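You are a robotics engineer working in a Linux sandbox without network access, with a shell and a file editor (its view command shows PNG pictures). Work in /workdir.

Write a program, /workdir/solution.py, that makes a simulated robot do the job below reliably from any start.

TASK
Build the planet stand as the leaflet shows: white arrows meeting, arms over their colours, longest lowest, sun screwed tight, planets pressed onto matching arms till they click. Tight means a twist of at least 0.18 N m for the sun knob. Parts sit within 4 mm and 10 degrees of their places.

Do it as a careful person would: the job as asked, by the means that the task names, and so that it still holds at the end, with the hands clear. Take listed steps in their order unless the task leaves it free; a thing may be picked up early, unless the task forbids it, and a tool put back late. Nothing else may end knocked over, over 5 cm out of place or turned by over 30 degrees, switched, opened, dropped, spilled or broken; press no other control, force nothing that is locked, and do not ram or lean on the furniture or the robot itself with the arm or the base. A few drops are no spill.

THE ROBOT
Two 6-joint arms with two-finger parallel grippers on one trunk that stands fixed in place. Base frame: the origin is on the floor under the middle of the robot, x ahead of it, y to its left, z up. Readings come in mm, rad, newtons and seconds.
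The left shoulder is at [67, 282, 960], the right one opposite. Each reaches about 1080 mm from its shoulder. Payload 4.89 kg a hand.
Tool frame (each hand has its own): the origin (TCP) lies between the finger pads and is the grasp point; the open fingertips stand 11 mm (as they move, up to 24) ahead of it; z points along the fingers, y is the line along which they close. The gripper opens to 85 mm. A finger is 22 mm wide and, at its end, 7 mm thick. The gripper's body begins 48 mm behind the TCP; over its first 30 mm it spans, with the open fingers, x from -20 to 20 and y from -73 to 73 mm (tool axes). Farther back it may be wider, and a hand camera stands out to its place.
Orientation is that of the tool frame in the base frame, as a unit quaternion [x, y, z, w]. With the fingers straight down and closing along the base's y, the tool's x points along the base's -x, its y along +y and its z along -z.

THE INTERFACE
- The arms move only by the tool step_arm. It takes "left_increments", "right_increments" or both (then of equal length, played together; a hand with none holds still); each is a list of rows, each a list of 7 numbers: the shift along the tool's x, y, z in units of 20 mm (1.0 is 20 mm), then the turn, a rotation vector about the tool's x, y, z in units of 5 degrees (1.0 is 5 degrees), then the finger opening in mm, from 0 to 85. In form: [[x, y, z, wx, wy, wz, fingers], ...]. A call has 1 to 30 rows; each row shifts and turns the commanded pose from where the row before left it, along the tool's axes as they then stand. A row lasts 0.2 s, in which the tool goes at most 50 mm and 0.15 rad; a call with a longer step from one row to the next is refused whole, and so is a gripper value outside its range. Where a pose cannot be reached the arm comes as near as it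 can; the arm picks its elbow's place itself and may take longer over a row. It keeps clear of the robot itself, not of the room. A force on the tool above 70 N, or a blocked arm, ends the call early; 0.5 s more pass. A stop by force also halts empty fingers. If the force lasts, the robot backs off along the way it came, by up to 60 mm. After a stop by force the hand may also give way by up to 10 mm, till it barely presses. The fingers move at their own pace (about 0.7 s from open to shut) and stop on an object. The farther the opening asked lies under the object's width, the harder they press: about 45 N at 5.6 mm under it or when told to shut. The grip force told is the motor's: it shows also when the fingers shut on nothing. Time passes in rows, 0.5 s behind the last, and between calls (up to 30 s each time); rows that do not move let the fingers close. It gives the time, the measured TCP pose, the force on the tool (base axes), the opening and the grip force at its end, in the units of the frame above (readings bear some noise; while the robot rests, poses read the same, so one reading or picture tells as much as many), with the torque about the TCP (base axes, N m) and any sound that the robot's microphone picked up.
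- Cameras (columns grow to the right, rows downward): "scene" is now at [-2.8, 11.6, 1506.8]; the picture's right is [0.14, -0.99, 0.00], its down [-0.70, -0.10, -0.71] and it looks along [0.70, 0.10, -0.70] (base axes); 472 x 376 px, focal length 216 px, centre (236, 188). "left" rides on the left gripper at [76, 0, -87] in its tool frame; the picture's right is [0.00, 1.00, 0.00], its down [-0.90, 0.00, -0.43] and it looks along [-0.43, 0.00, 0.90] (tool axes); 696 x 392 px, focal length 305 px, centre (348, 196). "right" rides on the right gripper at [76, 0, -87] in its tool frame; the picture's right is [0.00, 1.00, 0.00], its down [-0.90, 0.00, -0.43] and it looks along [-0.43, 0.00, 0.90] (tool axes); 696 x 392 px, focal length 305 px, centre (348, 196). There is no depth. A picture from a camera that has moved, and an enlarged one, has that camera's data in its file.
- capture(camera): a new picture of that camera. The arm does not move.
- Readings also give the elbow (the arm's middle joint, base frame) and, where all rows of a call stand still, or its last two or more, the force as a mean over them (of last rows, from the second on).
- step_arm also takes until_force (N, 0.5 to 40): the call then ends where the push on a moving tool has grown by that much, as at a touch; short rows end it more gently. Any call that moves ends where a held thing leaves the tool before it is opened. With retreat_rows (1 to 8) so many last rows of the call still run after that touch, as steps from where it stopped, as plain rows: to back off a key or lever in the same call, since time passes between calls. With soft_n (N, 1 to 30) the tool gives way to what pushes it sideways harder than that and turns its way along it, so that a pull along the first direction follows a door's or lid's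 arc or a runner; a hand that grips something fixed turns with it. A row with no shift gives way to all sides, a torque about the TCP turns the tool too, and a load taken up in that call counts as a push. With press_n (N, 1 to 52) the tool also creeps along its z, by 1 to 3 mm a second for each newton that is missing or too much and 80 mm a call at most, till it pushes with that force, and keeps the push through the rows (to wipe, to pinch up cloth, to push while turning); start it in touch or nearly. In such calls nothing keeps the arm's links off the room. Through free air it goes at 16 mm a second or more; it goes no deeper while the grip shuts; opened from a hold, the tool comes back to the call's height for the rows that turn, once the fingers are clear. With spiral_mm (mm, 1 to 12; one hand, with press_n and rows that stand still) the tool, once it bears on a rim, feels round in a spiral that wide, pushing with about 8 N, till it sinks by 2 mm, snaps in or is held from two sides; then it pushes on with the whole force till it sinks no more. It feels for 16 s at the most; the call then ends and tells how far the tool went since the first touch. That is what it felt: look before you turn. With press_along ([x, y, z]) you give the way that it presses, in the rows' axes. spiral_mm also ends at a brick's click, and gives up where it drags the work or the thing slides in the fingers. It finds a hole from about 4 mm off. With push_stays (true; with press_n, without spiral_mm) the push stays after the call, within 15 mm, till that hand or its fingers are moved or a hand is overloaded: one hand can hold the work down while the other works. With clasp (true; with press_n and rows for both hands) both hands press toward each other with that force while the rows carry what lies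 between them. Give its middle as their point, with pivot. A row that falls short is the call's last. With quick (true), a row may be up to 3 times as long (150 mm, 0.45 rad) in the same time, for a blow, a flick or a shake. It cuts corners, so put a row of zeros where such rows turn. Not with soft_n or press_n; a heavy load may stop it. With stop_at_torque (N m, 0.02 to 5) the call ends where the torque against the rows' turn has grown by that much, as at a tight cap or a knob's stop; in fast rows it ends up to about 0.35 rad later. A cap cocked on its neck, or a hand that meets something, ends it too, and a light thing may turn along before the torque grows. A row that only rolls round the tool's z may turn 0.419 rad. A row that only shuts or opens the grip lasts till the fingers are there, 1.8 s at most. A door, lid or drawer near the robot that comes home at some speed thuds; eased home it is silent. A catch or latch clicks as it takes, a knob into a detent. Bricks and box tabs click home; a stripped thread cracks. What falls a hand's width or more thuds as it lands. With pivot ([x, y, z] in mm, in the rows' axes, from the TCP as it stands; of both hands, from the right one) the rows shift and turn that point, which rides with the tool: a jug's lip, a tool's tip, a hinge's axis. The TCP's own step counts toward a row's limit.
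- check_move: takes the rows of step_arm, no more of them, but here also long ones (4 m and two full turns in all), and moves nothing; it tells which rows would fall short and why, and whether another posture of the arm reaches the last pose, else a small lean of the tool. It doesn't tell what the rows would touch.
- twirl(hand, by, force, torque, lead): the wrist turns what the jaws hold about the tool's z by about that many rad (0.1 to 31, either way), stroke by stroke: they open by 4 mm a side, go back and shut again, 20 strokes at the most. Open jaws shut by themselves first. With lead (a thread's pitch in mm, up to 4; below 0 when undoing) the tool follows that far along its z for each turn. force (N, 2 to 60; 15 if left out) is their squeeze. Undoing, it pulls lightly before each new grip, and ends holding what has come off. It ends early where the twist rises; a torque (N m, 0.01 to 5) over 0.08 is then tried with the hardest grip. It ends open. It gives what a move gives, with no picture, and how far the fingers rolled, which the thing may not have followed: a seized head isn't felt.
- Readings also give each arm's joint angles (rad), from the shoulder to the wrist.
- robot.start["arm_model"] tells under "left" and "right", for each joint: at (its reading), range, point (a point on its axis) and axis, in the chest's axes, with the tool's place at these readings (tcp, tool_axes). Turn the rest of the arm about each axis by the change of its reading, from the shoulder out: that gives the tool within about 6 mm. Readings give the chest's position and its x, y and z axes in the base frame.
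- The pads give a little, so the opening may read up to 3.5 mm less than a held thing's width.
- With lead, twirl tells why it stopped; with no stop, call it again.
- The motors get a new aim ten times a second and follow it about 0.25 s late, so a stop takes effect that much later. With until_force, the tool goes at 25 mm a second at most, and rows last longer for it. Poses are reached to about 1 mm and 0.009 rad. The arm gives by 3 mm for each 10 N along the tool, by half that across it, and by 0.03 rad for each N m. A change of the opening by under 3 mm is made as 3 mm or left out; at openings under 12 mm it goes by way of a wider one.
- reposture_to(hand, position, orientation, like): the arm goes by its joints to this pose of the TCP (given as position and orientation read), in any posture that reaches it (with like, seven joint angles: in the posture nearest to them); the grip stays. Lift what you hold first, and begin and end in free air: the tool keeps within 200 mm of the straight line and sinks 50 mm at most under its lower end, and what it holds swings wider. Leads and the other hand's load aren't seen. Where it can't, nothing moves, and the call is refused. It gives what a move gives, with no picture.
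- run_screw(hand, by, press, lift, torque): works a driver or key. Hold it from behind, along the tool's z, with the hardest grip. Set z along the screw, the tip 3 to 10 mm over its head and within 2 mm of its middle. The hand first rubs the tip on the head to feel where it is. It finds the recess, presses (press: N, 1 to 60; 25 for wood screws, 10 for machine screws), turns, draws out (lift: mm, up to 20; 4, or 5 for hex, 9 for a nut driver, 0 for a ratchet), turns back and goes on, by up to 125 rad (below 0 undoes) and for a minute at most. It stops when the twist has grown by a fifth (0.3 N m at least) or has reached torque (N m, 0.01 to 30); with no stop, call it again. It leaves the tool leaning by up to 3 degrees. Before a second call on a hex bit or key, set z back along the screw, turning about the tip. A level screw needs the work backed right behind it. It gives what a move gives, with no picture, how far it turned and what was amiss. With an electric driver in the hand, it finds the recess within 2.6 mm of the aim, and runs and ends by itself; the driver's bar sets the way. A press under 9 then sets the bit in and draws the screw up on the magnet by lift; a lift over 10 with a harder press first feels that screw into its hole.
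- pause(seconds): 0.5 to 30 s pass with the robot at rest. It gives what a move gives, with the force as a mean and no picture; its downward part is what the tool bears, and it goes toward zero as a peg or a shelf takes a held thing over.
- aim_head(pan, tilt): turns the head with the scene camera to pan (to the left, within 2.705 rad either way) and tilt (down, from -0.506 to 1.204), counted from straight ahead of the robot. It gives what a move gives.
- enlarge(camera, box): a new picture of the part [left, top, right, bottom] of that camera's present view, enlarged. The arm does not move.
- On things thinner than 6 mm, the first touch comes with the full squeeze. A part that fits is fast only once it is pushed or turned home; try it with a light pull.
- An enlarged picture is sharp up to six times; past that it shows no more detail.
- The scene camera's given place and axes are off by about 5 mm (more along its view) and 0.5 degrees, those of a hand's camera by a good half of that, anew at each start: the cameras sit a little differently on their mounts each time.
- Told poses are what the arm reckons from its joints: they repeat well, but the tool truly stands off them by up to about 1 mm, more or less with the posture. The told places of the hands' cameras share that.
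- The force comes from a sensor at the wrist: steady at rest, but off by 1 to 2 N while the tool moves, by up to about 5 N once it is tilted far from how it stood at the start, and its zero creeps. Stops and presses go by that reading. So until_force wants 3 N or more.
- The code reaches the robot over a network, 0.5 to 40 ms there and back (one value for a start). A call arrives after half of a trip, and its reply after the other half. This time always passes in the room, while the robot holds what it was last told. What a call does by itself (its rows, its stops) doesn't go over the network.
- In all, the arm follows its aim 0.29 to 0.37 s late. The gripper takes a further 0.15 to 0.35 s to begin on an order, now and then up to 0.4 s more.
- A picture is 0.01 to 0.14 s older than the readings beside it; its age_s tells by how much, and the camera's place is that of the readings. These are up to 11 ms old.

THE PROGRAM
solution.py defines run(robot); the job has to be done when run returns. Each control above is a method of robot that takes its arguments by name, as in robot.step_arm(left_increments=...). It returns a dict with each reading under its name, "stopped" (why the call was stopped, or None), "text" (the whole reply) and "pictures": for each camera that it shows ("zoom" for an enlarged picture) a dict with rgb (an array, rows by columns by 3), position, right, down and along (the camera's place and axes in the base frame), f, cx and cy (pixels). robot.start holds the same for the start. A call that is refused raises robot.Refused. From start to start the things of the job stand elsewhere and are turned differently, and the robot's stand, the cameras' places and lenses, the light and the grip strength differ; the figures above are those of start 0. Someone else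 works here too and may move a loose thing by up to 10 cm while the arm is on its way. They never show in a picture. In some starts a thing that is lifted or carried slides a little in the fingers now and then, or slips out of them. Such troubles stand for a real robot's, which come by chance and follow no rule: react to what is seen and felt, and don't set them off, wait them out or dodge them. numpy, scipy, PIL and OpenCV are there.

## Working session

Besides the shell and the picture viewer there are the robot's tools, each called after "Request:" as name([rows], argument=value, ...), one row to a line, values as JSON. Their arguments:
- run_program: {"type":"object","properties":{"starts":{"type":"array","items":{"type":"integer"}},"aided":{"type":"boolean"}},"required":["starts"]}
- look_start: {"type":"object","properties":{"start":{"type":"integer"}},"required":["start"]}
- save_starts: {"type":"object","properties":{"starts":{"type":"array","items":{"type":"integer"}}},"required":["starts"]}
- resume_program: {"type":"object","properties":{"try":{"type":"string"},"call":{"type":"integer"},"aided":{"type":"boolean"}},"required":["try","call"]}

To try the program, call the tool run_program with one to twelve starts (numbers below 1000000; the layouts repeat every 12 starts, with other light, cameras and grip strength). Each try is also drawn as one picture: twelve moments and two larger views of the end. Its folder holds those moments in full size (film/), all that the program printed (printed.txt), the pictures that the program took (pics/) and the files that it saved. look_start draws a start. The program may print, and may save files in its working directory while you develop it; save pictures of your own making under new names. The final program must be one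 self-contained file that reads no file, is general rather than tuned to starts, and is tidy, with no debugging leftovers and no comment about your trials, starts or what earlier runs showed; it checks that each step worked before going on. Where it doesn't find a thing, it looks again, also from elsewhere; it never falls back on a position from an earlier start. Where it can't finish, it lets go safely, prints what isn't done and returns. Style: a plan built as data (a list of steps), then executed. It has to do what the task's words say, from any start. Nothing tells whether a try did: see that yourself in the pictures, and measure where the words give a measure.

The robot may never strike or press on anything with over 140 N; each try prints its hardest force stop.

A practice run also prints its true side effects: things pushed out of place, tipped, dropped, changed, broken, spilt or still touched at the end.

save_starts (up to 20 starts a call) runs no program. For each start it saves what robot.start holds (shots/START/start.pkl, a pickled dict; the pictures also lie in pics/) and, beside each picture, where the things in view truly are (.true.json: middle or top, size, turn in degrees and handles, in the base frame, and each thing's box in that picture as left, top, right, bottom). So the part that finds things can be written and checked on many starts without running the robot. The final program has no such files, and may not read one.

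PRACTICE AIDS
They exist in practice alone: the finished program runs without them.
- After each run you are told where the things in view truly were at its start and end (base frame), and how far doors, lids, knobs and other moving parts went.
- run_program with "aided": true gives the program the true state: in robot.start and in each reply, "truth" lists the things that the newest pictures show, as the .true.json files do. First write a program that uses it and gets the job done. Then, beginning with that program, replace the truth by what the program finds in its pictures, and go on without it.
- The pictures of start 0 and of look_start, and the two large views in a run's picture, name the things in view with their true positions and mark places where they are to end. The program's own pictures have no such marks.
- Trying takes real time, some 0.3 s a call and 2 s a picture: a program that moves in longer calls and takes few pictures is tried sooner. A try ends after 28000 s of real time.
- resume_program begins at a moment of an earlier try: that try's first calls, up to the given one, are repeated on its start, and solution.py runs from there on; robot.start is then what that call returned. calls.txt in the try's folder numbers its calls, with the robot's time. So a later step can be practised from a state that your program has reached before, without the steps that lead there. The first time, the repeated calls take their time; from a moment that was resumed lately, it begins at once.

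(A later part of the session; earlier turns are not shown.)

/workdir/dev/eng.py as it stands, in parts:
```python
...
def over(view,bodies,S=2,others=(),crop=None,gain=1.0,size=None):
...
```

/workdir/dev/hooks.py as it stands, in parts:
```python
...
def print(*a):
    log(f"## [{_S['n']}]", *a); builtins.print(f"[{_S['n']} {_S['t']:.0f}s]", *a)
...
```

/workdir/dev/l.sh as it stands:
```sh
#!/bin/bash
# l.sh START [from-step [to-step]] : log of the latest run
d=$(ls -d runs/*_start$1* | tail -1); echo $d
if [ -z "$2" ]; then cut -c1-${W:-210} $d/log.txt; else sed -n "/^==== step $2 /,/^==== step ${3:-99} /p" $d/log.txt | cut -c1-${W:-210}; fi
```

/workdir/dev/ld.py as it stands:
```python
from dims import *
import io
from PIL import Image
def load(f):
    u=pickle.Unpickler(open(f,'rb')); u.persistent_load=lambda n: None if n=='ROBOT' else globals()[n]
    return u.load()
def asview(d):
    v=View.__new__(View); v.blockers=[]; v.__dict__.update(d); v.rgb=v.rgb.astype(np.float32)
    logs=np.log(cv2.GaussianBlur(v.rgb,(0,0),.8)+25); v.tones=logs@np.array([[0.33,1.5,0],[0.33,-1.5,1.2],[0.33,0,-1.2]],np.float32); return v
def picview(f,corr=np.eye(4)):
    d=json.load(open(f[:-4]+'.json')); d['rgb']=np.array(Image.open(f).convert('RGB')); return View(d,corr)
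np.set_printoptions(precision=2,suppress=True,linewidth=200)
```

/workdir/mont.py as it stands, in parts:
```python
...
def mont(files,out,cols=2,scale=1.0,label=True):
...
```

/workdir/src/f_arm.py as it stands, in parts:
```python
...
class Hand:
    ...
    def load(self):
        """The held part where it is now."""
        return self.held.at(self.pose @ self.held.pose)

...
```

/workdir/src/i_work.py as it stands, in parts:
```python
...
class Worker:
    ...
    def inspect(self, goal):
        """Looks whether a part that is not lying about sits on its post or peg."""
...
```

```bash
cd /workdir; grep -h "calibrate finger" runs/027_start*/log.txt | cut -c1-120; W=170 dev/l.sh 10 11 12 | grep -v "fit.*tray" | awk '/stroke 120 twist 0.16/{f=1} f' | head -42
```

```text
   fit1 calibrate finger marks q=1.00 at [ 400.61  409.09 1088.22] d [ 0.94 -0.29 -1.74] rot [ 0.    0.02 -0.05] tilt 17
   fit2 calibrate finger marks q=0.90 at [ 400.01 -409.17 1093.25] d [-0.75  0.45  4.3 ] rot [-0.06  0.01  0.05] tilt 18
   fit1 calibrate finger marks q=0.87 at [ 398.56  410.83 1094.27] d [-1.64  1.06  4.46] rot [-0.11 -0.04  0.03] tilt 18
   fit2 calibrate finger marks q=1.00 at [ 398.06 -409.25 1085.91] d [-1.52  0.01 -2.77] rot [-0.01  0.01  0.06] tilt 17
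   fit1 calibrate finger marks q=0.98 at [ 394.94  409.91 1093.58] d [-4.55  0.1   3.69] rot [-0.07  0.06  0.07] tilt 17
   fit2 calibrate finger marks q=1.00 at [ 400.21 -408.12 1089.65] d [-0.95  1.    0.8 ] rot [-0.08  0.03  0.06] tilt 18
   fit1 calibrate finger marks q=0.61 at [ 400.23  411.84 1087.69] d [-0.02  2.09 -1.74] rot [ 0.01 -0.01  0.01] tilt 17
   fit2 calibrate finger marks q=1.00 at [ 398.49 -406.83 1092.08] d [-1.98  1.98  2.84] rot [-0.06 -0.04  0.01] tilt 17
   fit1 calibrate finger marks q=1.00 at [ 402.15  409.85 1093.32] d [2.43 0.36 4.39] rot [0.01 0.04 0.06] tilt 179.9 ya
   fit2 calibrate finger marks q=1.00 at [ 402.97 -411.72 1090.95] d [ 2.48 -2.04  2.26] rot [-0.05  0.03  0.02] tilt 17
   fit1 calibrate finger marks q=0.97 at [ 398.87  409.36 1089.31] d [-0.66 -0.42 -1.02] rot [ 0.14 -0.02 -0.04] tilt 17
   fit2 calibrate finger marks q=1.00 at [ 396.9  -412.87 1091.18] d [-3.23 -3.54  2.44] rot [ 0.06  0.06 -0.  ] tilt 17
   fit1 calibrate finger marks q=1.00 at [ 401.05  409.52 1093.33] d [ 1.3  -0.12  3.67] rot [-0.04 -0.04  0.04] tilt 17
   fit2 calibrate finger marks q=0.89 at [ 402.   -406.01 1089.04] d [2.27 3.33 0.19] rot [0.06 0.03 0.02] tilt 179.8 ya
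   fit1 calibrate finger marks q=1.00 at [ 395.21  411.29 1090.93] d [-4.11  1.48  1.89] rot [ 0.09 -0.06 -0.04] tilt 17
   fit2 calibrate finger marks q=1.00 at [ 402.3  -406.7  1087.98] d [ 3.14  2.23 -0.58] rot [ 0.11 -0.01 -0.08] tilt 17
   fit1 calibrate finger marks q=1.00 at [ 400.27  409.45 1092.57] d [ 0.15 -0.44  2.67] rot [-0.01  0.06 -0.02] tilt 18
   fit2 calibrate finger marks q=0.88 at [ 398.77 -408.65 1089.95] d [-1.69  0.29  1.7 ] rot [ 0.08 -0.01  0.01] tilt 17
   fit1 calibrate finger marks q=1.00 at [ 397.61  409.51 1090.21] d [-1.85 -0.17  0.56] rot [-0.03  0.04  0.05] tilt 17
   fit2 calibrate finger marks q=1.00 at [ 401.44 -407.75 1091.6 ] d [1.24 1.5  2.21] rot [ 0.14  0.02 -0.03] tilt 179.9
   fit1 calibrate finger marks q=0.98 at [ 397.57  409.17 1093.61] d [-1.47 -1.29  4.18] rot [0.01 0.07 0.02] tilt 179.9
   fit2 calibrate finger marks q=0.96 at [ 396.62 -409.8  1090.29] d [-3.56  1.08  1.71] rot [ 0.01  0.07 -0.01] tilt 17
   fit1 calibrate finger marks q=1.00 at [ 397.26  408.39 1090.14] d [-2.64 -1.43  0.12] rot [ 0.09  0.   -0.11] tilt 17
   fit2 calibrate finger marks q=1.00 at [ 399.84 -408.7  1090.5 ] d [-0.24  0.23  1.22] rot [-0.04 -0.    0.02] tilt 18
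   stroke 120 twist 0.16
698 1080s l go_round<stroke<stroke n=4  904.3 -8.9 922.3 F 1.3 -0.3 -1.9 T -0.17 -0.04 -0.1 w 50.4 0.1  
699 1081s l settle<stroke n=1  904.4 -9.8 922.2 F 1.1 -0.3 -2.0 T -0.18 -0.04 -0.09 w 50.4 0.0  
700 1083s l rest<grip<stroke<stroke n=1  904.8 -9.3 922.3 F 0.9 -0.1 -1.8 T -0.18 0.04 -0.12 w 38.9 19.5  
701 1084s l go_round<stroke<stroke n=4  908.7 -8.6 921.8 F 3.3 -3.0 -0.3 T 0.06 -0.1 0.24 w 38.9 19.8  
702 1085s l rest<feel<twist<stroke n=3  908.7 -8.6 921.8 F 3.2 -2.7 0.0 T 0.08 -0.1 0.24 w 38.9 20.1  
703 1087s l rest<grip<stroke<stroke n=1  908.6 -8.1 922.5 F -0.3 -2.4 -0.2 T 0.17 -0.08 0.04 w 50.4 0.1  
704 1088s l rest<feel<twist<stroke n=3  908.7 -8.0 922.5 F -0.3 -2.4 0.1 T 0.2 -0.07 0.03 w 50.4 0.0  
   stroke 30 twist 0.18
705 1090s l go_round<stroke<stroke n=4  904.0 -9.6 921.5 F 1.4 -0.9 -1.9 T -0.12 -0.01 -0.08 w 50.4 0.0  
706 1090s l settle<stroke n=1  904.9 -9.5 922.8 F 0.9 -0.4 -2.4 T -0.2 -0.07 -0.07 w 50.4 0.0  
707 1091s l settle<stroke n=1  904.0 -9.6 922.9 F 1.0 -0.5 -1.9 T -0.15 -0.03 -0.09 w 50.4 0.0  
708 1092s l settle<stroke n=1  904.8 -9.4 922.0 F 1.1 -0.4 -1.8 T -0.16 -0.03 -0.09 w 50.4 0.0  
709 1094s l rest<grip<stroke<stroke n=1  904.7 -9.3 922.0 F 2.1 -0.6 -2.0 T -0.01 -0.18 0.02 w 38.9 20.1  
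710 1096s l go_round<stroke<stroke n=4  908.8 -8.2 921.6 F -1.1 -3.8 0.0 T 0.2 -0.08 0.28 w 38.9 20.9  
711 1097s l rest<feel<twist<stroke n=3  908.8 -8.2 921.6 F -2.3 -3.6 -0.7 T 0.14 -0.04 0.23 w 38.9 20.5  
712 1098s l rest<grip<stroke<stroke n=1  908.3 -8.0 922.1 F 0.3 -2.5 -0.5 T 0.14 -0.01 -0.04 w 50.4 0.0  
713 1100s l rest<feel<twist<stroke n=3  908.3 -8.1 922.0 F 0.4 -2.5 -0.4 T 0.15 0.0 -0.06 w 50.4 0.0  
   stroke 30 twist 0.31
714 1101s l go_round<stroke<stroke n=4  904.5 -9.2 922.8 F 1.5 -0.4 -1.5 T -0.13 0.03 -0.13 w 50.4 0.0  
715 1102s l settle<stroke n=1  904.6 -9.3 922.3 F 1.4 -0.7 -1.9 T -0.14 0.0 -0.11 w 50.4 0.0  
716 1103s l settle<stroke n=1  904.6 -9.2 922.1 F 1.4 -0.4 -1.7 T -0.15 -0.01 -0.11 w 50.4 0.1  
717 1105s l rest<grip<stroke<stroke n=1  904.6 -9.1 922.2 F 0.7 2.0 -1.8 T -0.03 -0.05 -0.11 w 38.9 19.9  
718 1106s l go_round<stroke<stroke n=4  908.9 -9.3 921.7 F 0.2 -4.5 0.1 T 0.13 -0.04 0.21 w 38.9 21.0  
719 1108s l rest<feel<twist<stroke n=3  908.9 -9.2 921.7 F 0.1 -4.9 0.4 T 0.16 -0.05 0.18 w 38.9 20.1  
720 1109s l rest<grip<stroke<stroke n=1  909.0 -8.2 921.6 F -0.2 -2.5 -0.5 T 0.15 -0.06 0.03 w 50.4 0.1  
721 1110s l rest<feel<twist<stroke n=3  909.0 -8.2 921.6 F 0.1 -2.5 -0.4 T 0.16 -0.04 0.0 w 50.4 0.2  
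   stroke 30 twist 0.18
722 1112s l go_round<stroke<stroke n=4  904.1 -9.7 922.7 F 1.4 0.0 -1.7 T -0.18 0.0 -0.15 w 50.4 0.1  
723 1112s l settle<stroke n=1  904.2 -9.8 922.7 F 1.3 -0.7 -1.8 T -0.13 -0.01 -0.1 w 50.4 0.1  
724 1113s l settle<stroke n=1  905.1 -8.9 921.7 F 1.3 -1.1 -1.7 T -0.09 -0.01 -0.06 w 50.4 0.1  
725 1114s l settle<stroke n=1  904.2 -9.9 922.9 F 0.9 -0.6 -2.0 T -0.17 -0.05 -0.04 w 50.4 0.0  
726 1116s l rest<grip<stroke<stroke n=1  904.6 -9.2 923.2 F 1.5 -1.0 0.7 T -0.13 -0.06 0.2 w 38.9 20.5  
727 1118s l go_round<stroke<stroke n=4  908.6 -7.5 921.7 F 4.4 -1.1 1.2 T 0.15 -0.09 0.25 w 38.9 20.1  
728 1119s l rest<feel<twist<stroke n=3  908.6 -7.5 921.7 F 5.1 -1.4 0.9 T 0.12 -0.1 0.22 w 38.9 19.6  
729 1121s l rest<grip<stroke<stroke n=1  908.6 -7.5 921.6 F -0.3 -2.2 -0.6 T 0.13 -0.09 0.03 w 50.4 0.1  
730 1122s l rest<feel<twist<stroke n=3  908.6 -7.5 921.6 F -0.1 -2.1 -0.8 T 0.1 -0.07 0.0 w 50.4 0.1  
   stroke 30 twist 0.18
731 1124s l go_round<stroke<stroke n=4  904.1 -10.1 922.1 F 1.5 -0.4 -1.8 T -0.16 0.0 -0.13 w 50.4 0.1  
732 1125s l settle<stroke n=1  904.2 -8.9 922.2 F 0.7 -0.8 -1.9 T -0.14 -0.09 -0.04 w 50.4 0.0  
733 1126s l settle<stroke n=1  904.9 -10.1 922.7 F 1.3 -0.6 -2.1 T -0.17 -0.04 -0.08 w 50.4 0.2  
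734 1126s l settle<stroke n=1  904.6 -9.0 922.5 F 1.2 -0.8 -2.1 T -0.15 -0.08 -0.09 w 50.4 0.0  
```

```bash
cd /workdir; for s in 0 1 2 3 4 5 6 7 8 9 10; do echo -n "$s: "; grep -h "rest<grip<take_hold" runs/027_start$s/log.txt | awk '{printf "%s%s/%s ",$3,$(NF-1),$NF}'; echo; done;  for s in 0 1 2 3 6 7 9 10; do echo -n "$s: "; grep -h -A1 "rest<grip<stroke" runs/027_start$s/log.txt | grep go_round | awk '{printf "%s%s/%.0f ",$3,$(NF-1),$NF}'; echo; done
```

```text
0: l36.1/44.5 r28.1/44.2 r24.8/43.5 r27.6/43.7 r24.8/44.0 l27.6/43.6 r24.8/44.2 l27.6/44.3 r24.8/44.5 r28.1/44.1 r17.2/0.0 r24.8/43.7 l39.6/43.3 l23.7/42.8 l26.5/43.6 l25.3/42.8 l33.1/43.6 r32.4/43.3 l30.4/43.2 
1: l35.9/31.1 r27.5/31.6 r24.8/31.3 r27.5/31.1 r24.8/31.0 r27.5/31.6 r24.8/31.3 r27.5/31.3 r24.8/31.9 l28.1/31.1 r24.8/31.7 l39.2/25.1 l23.5/24.9 l26.5/18.8 l24.8/18.9 l32.7/21.3 r32.1/18.9 l30.5/19.1 
2: l35.6/20.0 r27.6/20.6 r24.7/19.8 r28.1/21.0 r24.7/20.7 r27.6/20.0 r24.7/19.7 l24.7/19.9 r27.6/20.4 r24.7/20.3 r28.1/20.4 r24.7/20.6 l38.0/18.0 r38.7/17.3 l39.3/17.7 r38.7/17.0 l23.7/17.8 l27.3/17.9 l25.2/17.5 l32.0/17.4 r32.0/17.4 l30.7/18.0 
3: l36.0/41.5 l27.6/41.2 r24.8/40.7 r27.9/40.7 r24.8/40.3 r27.6/41.1 r24.8/40.9 l27.6/41.1 r24.8/40.7 r27.9/41.3 r24.8/40.6 l39.1/41.3 l23.6/39.1 l26.7/36.8 l25.7/40.1 l24.8/32.2 l33.2/40.4 l30.7/40.0 
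4: l36.0/35.3 r27.6/35.0 
5: l35.6/30.3 r27.7/29.3 r24.8/27.0 r27.7/29.3 r24.8/22.3 r27.7/28.3 
6: l35.5/35.0 r27.5/35.6 r24.8/32.2 l27.5/35.6 r24.8/28.6 l27.5/35.8 r24.8/31.2 r27.5/35.2 r24.8/28.2 r28.1/31.4 r24.8/27.8 l39.6/24.7 l38.4/20.9 l23.6/25.2 l25.7/20.8 l32.8/21.3 r32.0/20.7 l29.9/21.0 
7: l36.0/36.0 l27.5/35.7 r24.9/36.1 l28.1/35.8 r24.9/36.5 r27.5/36.3 r24.9/35.6 l27.5/36.7 r24.9/36.1 r28.1/36.1 r28.1/35.5 r24.9/36.3 l39.7/35.8 l23.5/35.4 l26.4/36.0 l25.5/35.1 r31.9/31.8 l30.4/36.0 
8: l35.7/34.9 r28.1/34.5 l27.7/34.1 r24.7/34.9 r24.7/30.7 l28.1/33.9 r24.7/30.2 r27.7/34.9 r24.7/34.3 l27.7/34.5 r24.7/32.4 l28.1/34.3 
9: l35.6/25.2 r27.5/24.3 r24.8/23.9 r28.1/23.7 r24.8/24.1 r27.5/24.4 r24.8/24.4 r27.5/24.9 r24.8/24.6 r27.5/24.6 r24.8/25.0 l39.2/24.5 r23.6/23.7 l25.6/24.4 l32.8/24.3 r32.0/18.9 l31.7/24.2 
10: l36.1/33.7 r28.0/26.1 r28.0/26.2 r24.9/26.8 r28.0/26.4 r24.9/26.8 r27.7/30.3 r24.9/26.5 r27.7/29.6 r24.9/26.9 l28.0/27.1 r24.9/26.1 l39.5/20.0 r38.4/19.5 l23.5/20.2 l26.3/20.0 l26.3/19.9 l25.5/20.4 l33.3/20.3 r32.8/20.5 l30.8/19.9 l31.1/20.4 
0: l38.9/18 l39.1/17 l39.6/17 l38.4/17 l39.1/18 l39.6/17 l38.4/17 l39.1/18 l39.1/19 l38.4/18 l39.6/17 l39.1/17 l38.4/18 l38.9/43 l39.1/45 l39.1/43 l39.1/43 
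1: l39.2/19 l38.3/17 l39.7/19 l39.2/18 l38.3/17 l39.2/18 l39.2/19 l38.3/17 l39.2/18 l39.7/19 l38.3/18 l39.2/19 l39.2/16 l38.9/18 l39.7/21 l38.9/19 l38.9/19 
2: l38.5/18 l39.3/17 l39.5/18 l38.5/18 l39.3/17 l39.5/18 l38.5/17 l39.3/17 l39.5/18 l38.7/17 l39.3/17 l39.5/18 l38.5/17 l39.3/17 l39.5/17 l38.7/18 l38.5/18 l39.3/19 l39.5/18 l39.5/18 l39.5/18 l39.5/18 l39.5/18 l39.5/18 l39.5/18 l39.5/18 l39.5/18 r38.7/18 r39.3/18 r38.7/18 r39.3/18 r39.3/18 r39.3/18 r39.3/18 r39.3/18 r39.3/18 r39.3/18 r39.3/18 r39.3/18 r39.3/18 l38.7/18 l37.7/15 lthe/0 lthe/0 lthe/0 r39.5/17 r39.5/18 r39.5/18 r39.5/18 
3: l39.7/20 l39.1/20 l38.4/19 l39.7/20 l39.1/20 l38.4/20 l39.7/20 l38.8/18 l38.8/18 l39.7/20 l38.8/19 l38.8/19 l39.7/20 l39.1/20 l39.1/41 l39.1/40 l39.1/40 
6: l38.8/21 l38.8/21 l39.6/18 l39.3/17 l38.4/16 l39.3/17 l39.3/17 l38.4/17 l39.3/17 l39.3/17 l38.4/21 l39.3/21 l38.4/20 l38.4/21 l38.8/21 l38.4/20 l38.4/21 l38.4/22 l38.4/22 l38.4/21 l38.4/21 l38.4/22 l38.4/17 l38.4/21 l38.4/21 l38.4/22 
7: l39.7/18 l39.7/18 l39.1/18 l39.1/18 l39.1/18 l39.1/17 l39.1/18 l39.1/18 l39.1/18 l39.1/18 l39.1/17 l39.1/18 l39.1/19 l38.3/34 l38.3/36 l38.3/36 
9: l39.6/19 l39.2/20 l38.3/18 l39.2/18 l39.6/19 l38.3/18 l39.2/20 l39.6/18 l38.3/17 l39.2/18 l39.6/19 l38.3/19 l39.2/18 l39.2/19 l38.3/18 l39.6/19 l39.6/24 l39.6/24 l39.6/24 
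10: l38.9/17 l38.9/18 l38.4/18 l38.4/18 l38.4/19 l38.4/18 l38.4/18 l38.4/18 l38.4/18 l38.4/17 l38.4/18 l38.4/17 l38.4/18 l38.4/18 l38.4/18 l38.4/18 l38.4/18 l38.4/18 l38.9/19 l38.9/20 l38.9/21 l38.9/21 l38.9/20 l38.9/20 l38.9/20 l38.9/20 l38.9/21 l38.9/20 l38.9/20 l38.9/20 l38.9/20 l38.9/20 l38.9/20 l38.9/20 l38.9/21 l38.9/20 l38.9/20 l38.9/20 l38.9/20 l38.9/20 l38.9/20 l38.9/19 l38.9/20 l38.9/20 r38.9/18 r38.9/20 r38.9/20 r38.9/20 
```

```bash
cd /workdir; W=190 dev/l.sh 2 | grep -E "measure_base base|^##|^====|line_up (post|green|red|orange|blue|grey)|inspect|close_in sun" | cut -c1-170 | grep -v "inspect sun q=0.[0-5]"; W=170 dev/l.sh 2 11 12 | awk '/stroke 140 twist 0.47/{f=1} f' | head -36
```

```text
   fit6 measure_base base q=0.83 at [860.6  -15.71 771.88] d [-0.65 -0.34  2.1 ] rot [-0.   -0.   -0.83] tilt 0.0 yaw 90.2
==== step 0 dial call 27 time 21.3
   fit15 line_up post q=0.86 at [860.01 -16.47 772.07] d [-0.6  -0.76  0.19] rot [ 0. -0. -0.] tilt 0.0 yaw 90.2
==== step 1 blue arm call 51 time 71.5
   fit23 line_up post q=0.65 at [860.67 -15.39 771.82] d [ 0.07  0.32 -0.06] rot [-0.  0. -0.] tilt 0.0 yaw 90.2
==== step 2 spacer call 78 time 117.7
   fit29 line_up post q=0.87 at [860.67 -15.06 771.98] d [0.06 0.65 0.1 ] rot [ 0.  0. -0.] tilt 0.0 yaw 90.2
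==== step 3 orange arm call 105 time 156.2
   fit37 line_up post q=0.72 at [860.94 -15.39 771.86] d [ 0.34  0.31 -0.02] rot [ 0.  0. -0.] tilt 0.0 yaw 90.2
==== step 4 spacer call 137 time 195.6
   fit45 line_up post q=0.67 at [860.5  -14.84 771.79] d [-0.1   0.87 -0.09] rot [-0. -0.  0.] tilt 0.0 yaw 90.2
==== step 5 red arm call 161 time 235.6
   fit53 line_up post q=0.87 at [861.63 -15.01 771.41] d [ 1.03  0.7  -0.47] rot [-0.  0. -0.] tilt 0.0 yaw 90.2
==== step 6 spacer call 192 time 276.9
   fit62 line_up post q=0.44 at [858.93 -15.21 773.07] d [-1.67  0.5   1.19] rot [-0. -0.  0.] tilt 0.0 yaw 90.2
## [207] spacer: the post is not where it should be
   fit65 measure_base base q=0.84 at [860.73 -15.46 771.93] d [-0.36  0.1   1.76] rot [-0.    0.   -0.05] tilt 0.0 yaw 89.9
   fit70 line_up post q=0.70 at [860.23 -16.62 771.92] d [-0.5  -1.15  0.04] rot [ 0. -0. -0.] tilt 0.0 yaw 89.9
==== step 7 green arm call 246 time 357.8
   fit76 line_up post q=0.70 at [861.81 -15.41 771.14] d [ 1.08  0.06 -0.74] rot [ 0.  0. -0.] tilt 0.0 yaw 89.9
==== step 8 spacer call 289 time 415.6
   fit88 line_up post q=0.80 at [860.26 -15.03 772.27] d [-0.46  0.43  0.4 ] rot [-0.  0. -0.] tilt 0.0 yaw 89.9
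==== step 9 grey arm call 313 time 447.8
   fit96 line_up post q=0.85 at [860.68 -15.12 771.81] d [-0.05  0.34 -0.07] rot [-0. -0.  0.] tilt 0.0 yaw 89.9
==== step 10 spacer call 346 time 489.7
   fit107 line_up post q=0.71 at [860.54 -15.19 771.8 ] d [-0.18  0.27 -0.07] rot [-0. -0. -0.] tilt 0.0 yaw 89.9
==== step 11 sun call 368 time 528.1
   fit112 close_in sun q=0.81 at [938.66 394.96 766.31] d [-1.23  0.43  1.22] rot [-0.98 -0.95 -2.84] tilt 68.9 yaw -8.8
   fit114 line_up post q=0.62 at [859.79 -16.71 772.07] d [-0.94 -1.25  0.19] rot [ 0. -0.  0.] tilt 0.0 yaw 89.9
   fit116 close_in sun q=0.91 at [860.19 -16.67 920.95] d [-0.67 -0.18 -1.24] rot [-1.54  0.34 -0.  ] tilt 1.6 yaw -0.0
## [619] sun: the sun does not get tight
   fit118 measure_base base q=0.62 at [861.36 -16.48 770.76] d [-0.44 -0.24  0.66] rot [ 0.   -0.    0.75] tilt 0.0 yaw 89.7
628 1001s r travel<go_and_look<inspect n=5  830.1 -39.8 1037.8 F 0.0 0.0 1.9 T 0.0 0.07 -0.01 w 85.3 0.0  
   fit119 inspect sun q=0.82 at [861.95 -16.49 913.68] d [ 0.59 -0.01 -1.2 ] rot [ 0.33 -0.06 -0.  ] tilt 0.3 yaw 89.7
   fit120 inspect sun q=0.82 at [861.79 -16.78 914.21] d [ 0.43 -0.3  -5.67] rot [ 0.54 -0.17 -0.  ] tilt 0.6 yaw 89.7
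   fit122 close_in sun q=0.92 at [862.07 -15.99 913.54] d [ 0.28  0.79 -0.68] rot [-0.32 -0.91 -0.01] tilt 1.1 yaw 89.7
   fit123 close_in sun q=0.89 at [861.6  -16.18 913.64] d [-0.42 -0.38  0.1 ] rot [ 0.3  -0.24  0.  ] tilt 0.4 yaw 0.0
## [744] sun: the sun does not get tight
   fit125 measure_base base q=0.66 at [861.3  -15.96 770.73] d [-0.37  0.16  0.45] rot [ 0.   -0.   -1.02] tilt 0.0 yaw 90.0
752 1174s r travel<go_and_look<inspect n=3  822.4 -12.2 1037.0 F 0.2 -0.6 0.9 T 0.09 0.03 0.01 w 84.8 0.2  
   fit126 inspect sun q=0.68 at [861.69 -16.1  913.47] d [ 0.39 -0.13 -1.41] rot [ 1.53  1.38 -0.04] tilt 2.1 yaw 89.9
   fit127 inspect sun q=0.60 at [861.34 -15.84 914.43] d [ 0.04  0.12 -5.45] rot [1.18 2.46 0.  ] tilt 2.7 yaw 90.0
   fit129 close_in sun q=0.89 at [861.21 -17.2  913.82] d [-0.48 -1.1   0.35] rot [-1.62 -1.42 -0.01] tilt 0.1 yaw 89.9
   fit130 close_in sun q=0.93 at [860.25 -17.17 913.78] d [-1.   -0.1  -0.04] rot [-0.87  0.22  0.  ] tilt 0.9 yaw -0.0
## [816] sun: the sun is not between the fingers
   fit132 measure_base base q=0.63 at [873.17 -35.93 770.54] d [-0.61  0.14  0.14] rot [-0.    0.   -0.66] tilt 0.0 yaw 71.3
826 1301s r travel<go_and_look<inspect n=6  841.9 -58.5 1037.7 F 0.3 -0.1 1.5 T 0.02 0.09 0.0 w 84.8 0.0  
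   fit133 inspect sun q=0.81 at [873.13 -35.69 913.73] d [-0.04  0.24 -1.15] rot [ 0.29 -0.11 -0.  ] tilt 0.3 yaw 71.3
   fit134 inspect sun q=0.79 at [872.96 -36.03 914.34] d [-0.2  -0.1  -5.54] rot [ 0.53 -0.22 -0.  ] tilt 0.6 yaw 71.3
   fit136 close_in sun q=0.80 at [873.4  -35.8  913.89] d [ 0.27 -0.11  0.16] rot [-0.62 -0.1  -0.01] tilt 0.4 yaw 71.3
   fit137 close_in sun q=0.89 at [872.96 -36.47 914.19] d [-0.44 -0.62  0.3 ] rot [-0.31 -0.54 -0.  ] tilt 0.6 yaw 0.0
==== step 12 grey planet call 873 time 1371.9
   fit144 line_up grey arm q=0.48 at [873.36 -35.04 869.52] d [ 0.19  0.89 -0.36] rot [-0.18  0.06 -2.2 ] tilt 0.2 yaw -110.9
==== step 13 green planet call 904 time 1422.7
   fit153 line_up green arm q=0.67 at [870.78 -36.27 850.21] d [-2.39 -0.34  0.33] rot [ 0.01 -0.11 -2.59] tilt 0.1 yaw 8.8
## [921] green planet: the green planet has slid in the fingers
==== step 14 red planet call 930 time 1495.6
## [935] red planet: the green planet has slipped out of the fingers
   fit161 measure_base base q=0.82 at [872.75 -34.85 770.68] d [-0.33  0.    0.48] rot [-0.   -0.    0.51] tilt 0.0 yaw 69.5
   fit168 line_up red arm q=0.57 at [871.31 -34.57 829.93] d [-1.44  0.28  0.05] rot [-0.05  0.32 -0.26] tilt 0.3 yaw -170.8
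==== step 15 orange planet call 971 time 1593.0
   fit182 line_up orange arm q=0.54 at [872.   -35.22 809.95] d [-0.75 -0.37  0.07] rot [-0.33 -0.27 -1.14] tilt 0.4 yaw -51.6
==== step 16 blue planet call 1017 time 1692.1
   fit190 line_up blue arm q=0.69 at [871.99 -35.77 789.16] d [-0.76 -0.92 -0.72] rot [ 0.55 -0.21 -0.75] tilt 0.6 yaw 68.8
## [1046] Not done: green planet
==== end 1046 1742.7
   stroke 140 twist 0.47
776 1224s l go_round<stroke<stroke n=4  854.0 -12.5 921.3 F 10.2 -2.2 -0.7 T 0.09 -0.14 0.11 w 52.0 3.8  
777 1225s l settle<stroke n=1  856.0 -12.0 920.9 F 9.1 -1.3 -2.9 T 0.1 -0.13 0.19 w 51.5 3.2  
778 1226s l settle<stroke n=1  856.3 -10.0 921.8 F 6.5 -0.5 -2.0 T 0.07 -0.12 0.16 w 51.5 2.9  
779 1226s l settle<stroke n=1  856.1 -9.9 921.8 F 5.3 1.2 -2.3 T 0.11 -0.12 0.23 w 51.5 2.7  
780 1228s l rest<grip<stroke<stroke n=1  858.7 -7.5 925.4 F 12.6 7.2 2.2 T 0.22 -0.26 0.38 w 38.7 17.4  
781 1230s l go_round<stroke<stroke n=4  863.6 -9.4 930.4 F 18.8 6.6 13.5 T -0.09 -0.5 0.66 w 37.7 15.0  
782 1232s l rest<feel<twist<stroke n=3  863.6 -9.4 930.3 F 18.5 7.0 13.6 T -0.1 -0.51 0.68 w 37.7 14.7  
783 1234s l rest<grip<stroke<stroke n=1  866.7 -7.7 930.1 F 3.1 -1.3 0.4 T 0.08 -0.12 0.13 w 50.7 1.8  
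784 1235s l rest<feel<twist<stroke n=3  866.6 -7.6 930.1 F 2.4 -1.4 0.7 T 0.11 -0.15 0.15 w 50.7 1.5  
   stroke 30 twist 0.44
785 1238s l go_round<stroke<stroke n=4  849.4 -14.1 911.8 F 10.7 5.9 -1.5 T 0.21 -0.08 0.42 w 52.5 6.8  
786 1239s l settle<stroke n=1  855.9 -13.6 923.6 F 7.4 2.3 0.0 T 0.06 -0.24 0.31 w 52.0 5.0  
787 1240s l settle<stroke n=1  855.0 -12.1 922.7 F 3.5 1.3 2.2 T 0.1 -0.19 0.22 w 51.5 2.6  
788 1241s l settle<stroke n=1  855.4 -12.1 921.7 F 0.0 0.7 0.5 T 0.11 -0.16 0.22 w 50.7 1.4  
789 1243s l rest<grip<stroke<stroke n=1  860.0 -8.7 922.9 F 13.0 6.4 3.9 T 0.12 -0.26 0.53 w 37.2 17.4  
790 1245s l go_round<stroke<stroke n=4  861.6 -6.7 920.3 F 9.7 4.4 -4.8 T 0.23 -0.13 0.45 w 34.3 5.0 stopped in row 4 (left hand): the held thing left the tool 
791 1246s l rest<feel<twist<stroke n=3  861.7 -6.3 920.2 F 8.4 4.6 -4.6 T 0.26 -0.14 0.44 w 34.3 4.9  
792 1249s l rest<grip<stroke<stroke n=1  863.1 -4.1 918.0 F 4.6 4.8 -5.2 T 0.22 -0.04 0.36 w 51.5 2.8  
793 1250s l rest<feel<twist<stroke n=3  863.1 -4.1 918.0 F 4.5 4.9 -4.9 T 0.21 -0.05 0.36 w 51.5 3.2  
   stroke 30 twist 0.04
794 1252s l go_round<stroke<stroke n=4  854.7 -14.2 926.6 F 6.3 1.5 -1.1 T 0.18 -0.18 0.33 w 52.0 4.1  
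795 1252s l settle<stroke n=1  854.7 -13.0 922.9 F 0.3 -0.4 0.9 T 0.16 -0.14 0.19 w 50.7 1.2  
796 1253s l settle<stroke n=1  855.5 -12.2 921.3 F 0.1 -1.6 -0.2 T 0.15 -0.01 0.06 w 50.4 0.1  
797 1254s l settle<stroke n=1  856.9 -10.9 922.6 F -0.6 -1.6 -0.5 T 0.11 -0.09 0.1 w 50.4 0.1  
798 1256s l rest<grip<stroke<stroke n=1  859.7 -7.8 923.6 F 6.4 4.7 1.3 T 0.15 -0.16 0.27 w 35.1 15.9  
799 1258s l go_round<stroke<stroke n=4  866.2 -3.8 926.8 F 6.3 5.9 -3.3 T 0.24 -0.16 0.38 w 29.6 3.9 stopped in row 4 (left hand): the held thing left the tool 
800 1259s l rest<feel<twist<stroke n=3  865.6 -3.2 927.8 F 2.5 7.0 -1.9 T 0.31 -0.11 0.31 w 33.3 2.2  
801 1261s l rest<grip<stroke<stroke n=1  865.7 -3.7 927.9 F -1.3 -0.9 0.1 T 0.1 -0.15 0.11 w 50.4 0.1  
802 1262s l rest<feel<twist<stroke n=3  865.7 -3.7 927.9 F -1.1 -1.2 -0.1 T 0.12 -0.13 0.09 w 50.4 0.1  
   stroke 30 twist 0.22
803 1264s l go_round<stroke<stroke n=4  855.2 -13.6 922.8 F 2.6 0.2 1.2 T 0.12 -0.11 0.16 w 51.2 1.3  
804 1265s l settle<stroke n=1  855.9 -12.8 921.6 F -0.3 -1.5 -0.2 T 0.13 -0.04 0.07 w 50.4 0.0  
805 1266s l settle<stroke n=1  856.8 -10.3 922.7 F -0.6 -1.4 -0.7 T 0.08 -0.1 0.11 w 50.4 0.0  
806 1267s l settle<stroke n=1  856.7 -11.7 922.2 F -0.2 -1.5 -0.3 T 0.1 -0.04 0.08 w 50.4 0.1  
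807 1268s l rest<grip<stroke<stroke n=1  859.4 -8.7 923.2 F 6.2 4.0 0.9 T 0.16 -0.2 0.38 w 36.4 17.2  
```

```bash
cd /workdir; cat > solution.py <<'E'
def run(robot):
    out = []
    for w in (0.0, 85.0):
        r = robot.step_arm(left_increments=[[0]*6+[w]]*3, right_increments=[[0]*6+[w]]*3)
        out.append((r["left_grasp_force"], r["right_grasp_force"]))
    print(out[0])
E
python3 - <<'E'
import pickle
d=pickle.load(open('/workdir/shots/2/start.pkl','rb')); print(list(d)); print(d['text'][:600] if 'text' in d else '')
E
ls runs/027_start11/fits | head -4; ls runs/027_start11/pics | head
```

```text
['stopped', 'text', 'time_s', 'left_position', 'left_orientation', 'left_contact_force', 'left_ft_torque', 'left_width', 'left_grasp_force', 'left_joint angles', 'left_elbow', 'right_position', 'right_orientation', 'right_contact_force', 'right_ft_torque', 'right_width', 'right_grasp_force', 'right_joint angles', 'right_elbow', 'chest position', 'chest axes', 'head pan, tilt', 'pictures', 'arm_model']
time_s: 0.0
left_position: [598.6, 192.5, 1099.6]
left_orientation: [0.002, 1.0, 0.0, -0.001]
left_contact_force: [0.0, 0.0, 0.0]
left_ft_torque: [0.0, 0.0, 0.0]
left_width: 85.3
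left_grasp_force: 0.0
left_joint angles: [0.168, 0.187, 0.0, 1.477, 1.662, 1.571, 0.166]
left_elbow: [136.9, 400.0, 1378.1]
right_position: [619.9, -211.9, 1021.3]
right_orientation: [0.001, 1.0, 0.0, 0.0]
right_contact_force: [0.0, 0.0, 0.0]
right_ft_torque: [0.0, 0.0, 0.0]
right_width: 85.3
right_grasp_force: 0.1
right_joint angles: [0.129, 0.251, 0.0, 1.6, 1.85, 1.571, 0.131]
right_elbow: [164.0, -398.9, 1372.0]
ch
001.pkl
001_calibrate_finger_marks.jpg
002.pkl
002_calibrate_finger_marks.jpg
000_left.json
000_left.png
000_right.json
000_right.png
000_scene.json
000_scene.png
003_zoom.json
003_zoom.png
004_zoom.json
004_zoom.png
```

Request:
run_program(starts=[2,9,10])

```text
start 2: the program ran to its end; ended at 4 s after 2 calls; force stops 0; side effects: none; picture: runs/028_start2/film.png
truly, at the start (base frame, mm): zodiac dial middle [871.0, 211.0, 755.0], turned 171.0 degrees; blue planet arm middle [703.0, -44.0, 764.0], turned 64.0 degrees; brass spacer middle [722.0, -352.0, 754.0], turned -3.0 degrees; orange planet arm middle [882.0, -262.0, 764.0], turned -94.0 degrees; brass spacer middle [914.0, -401.0, 754.0], turned -135.0 degrees; red planet arm middle [793.0, -245.0, 764.0], turned 118.0 degrees; brass spacer middle [668.0, -371.0, 754.0], turned -173.0 degrees; green planet arm middle [672.0, -254.0, 764.0], turned -106.0 degrees; brass spacer middle [824.0, -443.0, 750.0], turned 108.0 degrees; grey planet arm middle [944.0, -230.0, 764.0], turned -92.0 degrees; brass spacer middle [834.0, -345.0, 754.0], turned 155.0 degrees; blue planet middle [731.0, 427.0, 754.0], turned 111.0 degrees; orange planet middle [874.0, 415.0, 757.0], turned 62.0 degrees; red planet middle [730.0, 328.0, 761.0], turned 14.0 degrees; green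 planet middle [669.0, 294.0, 763.0], turned 106.0 degrees; grey planet middle [703.0, 151.0, 760.0], turned 151.0 degrees
truly, at the end (base frame, mm): zodiac dial middle [871.0, 211.0, 755.0], turned 171.0 degrees; blue planet arm middle [703.0, -44.0, 764.0], turned 64.0 degrees; brass spacer middle [722.0, -352.0, 754.0], turned -3.0 degrees; orange planet arm middle [882.0, -262.0, 764.0], turned -94.0 degrees; brass spacer middle [914.0, -401.0, 754.0], turned -135.0 degrees; red planet arm middle [793.0, -245.0, 764.0], turned 118.0 degrees; brass spacer middle [668.0, -371.0, 754.0], turned -173.0 degrees; green planet arm middle [672.0, -254.0, 764.0], turned -106.0 degrees; brass spacer middle [824.0, -443.0, 750.0], turned 108.0 degrees; grey planet arm middle [944.0, -230.0, 764.0], turned -92.0 degrees; brass spacer middle [834.0, -345.0, 754.0], turned 155.0 degrees; blue planet middle [731.0, 427.0, 754.0], turned 111.0 degrees; orange planet middle [874.0, 415.0, 757.0], turned 62.0 degrees; red planet middle [730.0, 328.0, 761.0], turned 14.0 degrees; green planet middle [669.0, 294.0, 763.0], turned 106.0 degrees; grey planet middle [703.0, 151.0, 760.0], turned 151.0 degrees
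(19.9, 20.8)

start 9: the program ran to its end; ended at 4 s after 2 calls; force stops 0; side effects: none; picture: runs/028_start9/film.png
truly, at the start (base frame, mm): zodiac dial middle [865.0, 216.0, 755.0], turned -175.0 degrees; blue planet arm middle [768.0, -271.0, 764.0], turned -87.0 degrees; brass spacer middle [861.0, -399.0, 754.0], turned -21.0 degrees; orange planet arm middle [882.0, -262.0, 764.0], turned -94.0 degrees; brass spacer middle [717.0, -110.0, 754.0], turned -49.0 degrees; red planet arm middle [825.0, -246.0, 764.0], turned -90.0 degrees; brass spacer middle [661.0, -263.0, 754.0], turned 42.0 degrees; green planet arm middle [684.0, 34.0, 764.0], turned 118.0 degrees; brass spacer middle [686.0, -198.0, 754.0], turned 166.0 degrees; grey planet arm middle [945.0, -416.0, 764.0], turned 101.0 degrees; brass spacer middle [727.0, -394.0, 754.0], turned -176.0 degrees; blue planet middle [741.0, 323.0, 765.0], turned -176.0 degrees; orange planet middle [842.0, 370.0, 765.0], turned 105.0 degrees; red planet middle [722.0, 131.0, 761.0], turned 91.0 degrees; green planet middle [997.0, 394.0, 752.0], turned 51.0 degrees; grey planet middle [708.0, 193.0, 760.0], turned 73.0 degrees
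truly, at the end (base frame, mm): zodiac dial middle [865.0, 216.0, 755.0], turned -175.0 degrees; blue planet arm middle [768.0, -271.0, 764.0], turned -87.0 degrees; brass spacer middle [861.0, -399.0, 754.0], turned -21.0 degrees; orange planet arm middle [882.0, -262.0, 764.0], turned -94.0 degrees; brass spacer middle [717.0, -110.0, 754.0], turned -49.0 degrees; red planet arm middle [825.0, -246.0, 764.0], turned -90.0 degrees; brass spacer middle [661.0, -263.0, 754.0], turned 42.0 degrees; green planet arm middle [684.0, 34.0, 764.0], turned 118.0 degrees; brass spacer middle [686.0, -198.0, 754.0], turned 166.0 degrees; grey planet arm middle [945.0, -416.0, 764.0], turned 101.0 degrees; brass spacer middle [727.0, -394.0, 754.0], turned -176.0 degrees; blue planet middle [741.0, 323.0, 765.0], turned -176.0 degrees; orange planet middle [842.0, 370.0, 765.0], turned 105.0 degrees; red planet middle [722.0, 131.0, 761.0], turned 91.0 degrees; green planet middle [997.0, 394.0, 752.0], turned 51.0 degrees; grey planet middle [708.0, 193.0, 760.0], turned 73.0 degrees
(20.3, 20.0)

start 10: the program ran to its end; ended at 4 s after 2 calls; force stops 0; side effects: none; picture: runs/028_start10/film.png
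truly, at the start (base frame, mm): zodiac dial middle [928.0, 218.0, 755.0], turned -113.0 degrees; blue planet arm middle [818.0, -271.0, 764.0], turned -87.0 degrees; brass spacer middle [776.0, -139.0, 754.0], turned 150.0 degrees; orange planet arm middle [932.0, -262.0, 764.0], turned -94.0 degrees; brass spacer middle [934.0, -375.0, 754.0], turned -159.0 degrees; red planet arm middle [826.0, -432.0, 764.0], turned -129.0 degrees; brass spacer middle [997.0, -416.0, 754.0], turned -99.0 degrees; green planet arm middle [693.0, -271.0, 761.0], turned -142.0 degrees; brass spacer middle [914.0, -428.0, 754.0], turned 178.0 degrees; grey planet arm middle [747.0, -73.0, 764.0], turned -36.0 degrees; brass spacer middle [705.0, -387.0, 752.0], turned -165.0 degrees; blue planet middle [962.0, 421.0, 755.0], turned 139.0 degrees; orange planet middle [852.0, 426.0, 756.0], turned 64.0 degrees; red planet middle [737.0, 225.0, 761.0], turned -91.0 degrees; green planet middle [772.0, 381.0, 763.0], turned 77.0 degrees; grey planet middle [788.0, 261.0, 760.0], turned -128.0 degrees
truly, at the end (base frame, mm): zodiac dial middle [928.0, 218.0, 755.0], turned -113.0 degrees; blue planet arm middle [818.0, -271.0, 764.0], turned -87.0 degrees; brass spacer middle [776.0, -139.0, 754.0], turned 150.0 degrees; orange planet arm middle [932.0, -262.0, 764.0], turned -94.0 degrees; brass spacer middle [934.0, -375.0, 754.0], turned -159.0 degrees; red planet arm middle [826.0, -432.0, 764.0], turned -129.0 degrees; brass spacer middle [997.0, -416.0, 754.0], turned -99.0 degrees; green planet arm middle [693.0, -271.0, 761.0], turned -142.0 degrees; brass spacer middle [914.0, -428.0, 754.0], turned 178.0 degrees; grey planet arm middle [747.0, -73.0, 764.0], turned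 -36.0 degrees; brass spacer middle [705.0, -387.0, 752.0], turned -165.0 degrees; blue planet middle [962.0, 421.0, 755.0], turned 139.0 degrees; orange planet middle [852.0, 426.0, 756.0], turned 64.0 degrees; red planet middle [737.0, 225.0, 761.0], turned -91.0 degrees; green planet middle [772.0, 381.0, 763.0], turned 77.0 degrees; grey planet middle [788.0, 261.0, 760.0], turned -128.0 degrees
(24.2, 27.4)
```

```bash
cd /workdir; cat > /tmp/t2.py <<'E'
import sys; sys.path.insert(0,'/workdir/dev')
from ld import *
ims=[]
for s,k in ((11,1),(11,2),(1,1),(5,2)):
    name,body,views,a,res=load(f'/workdir/runs/027_start{s}/fits/{k:03d}.pkl')
    ims+=[over(asview(v),[res[0]]) for v in views]
mont(ims,'/tmp/m.png',4) if False else None
import inspect; print(inspect.getsource(mont)); print(inspect.getsource(over))
E
python3 /tmp/t2.py
```

```text
def mont(files,out,cols=2,scale=1.0,label=True):
    ims=[]
    for f in files:
        im=cv2.imread(f) if isinstance(f,str) else f
        if scale!=1: im=cv2.resize(im,None,fx=scale,fy=scale,interpolation=cv2.INTER_AREA if scale<1 else cv2.INTER_CUBIC)
        im=im.copy()
        if label and isinstance(f,str): cv2.putText(im,f.split('/')[-1][:-4],(3,12),0,0.4,(0,255,255),1)
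        ims.append(im)
    h=max(i.shape[0] for i in ims); w=max(i.shape[1] for i in ims)
    rows=(len(ims)+cols-1)//cols
    M=np.zeros((rows*h,cols*w,3),np.uint8)
    for k,i in enumerate(ims): M[k//cols*h:k//cols*h+i.shape[0],k%cols*w:k%cols*w+i.shape[1]]=i
    cv2.imwrite(out,M)

def over(view,bodies,S=2,others=(),crop=None,gain=1.0,size=None):
    im=cv2.resize(cv2.convertScaleAbs(view.rgb[:,:,::-1],alpha=gain),None,fx=S,fy=S,interpolation=cv2.INTER_CUBIC)
    for b in bodies:
        P,uv,n=visible_edges(b,view,others)
        for q in uv: cv2.circle(im,tuple(np.round(((q+.5)*S-.5)*16).astype(int)),int(12 if S>=1.5 else 6),(0,255,0),-1,cv2.LINE_AA,4)
    if crop is not None:
        c=(view.project(np.array(crop))+.5)*S; w,h=size or (300,300)
        im=cv2.getRectSubPix(im,(w,h),(float(c[0]),float(c[1])))
    return im
```

```bash
cd /workdir; cat > /tmp/t2.py <<'E'
import sys; sys.path.insert(0,'/workdir/dev')
from ld import *
ims=[]
for s,k in ((11,1),(11,2),(1,1)):
    name,body,views,a,res=load(f'/workdir/runs/027_start{s}/fits/{k:03d}.pkl')
    ims+=[over(asview(v),[res[0]],S=1,gain=1.6) for v in views]
mont(ims,'/tmp/m.png',2,0.8)
E
python3 /tmp/t2.py
```

```text
(no output)
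```

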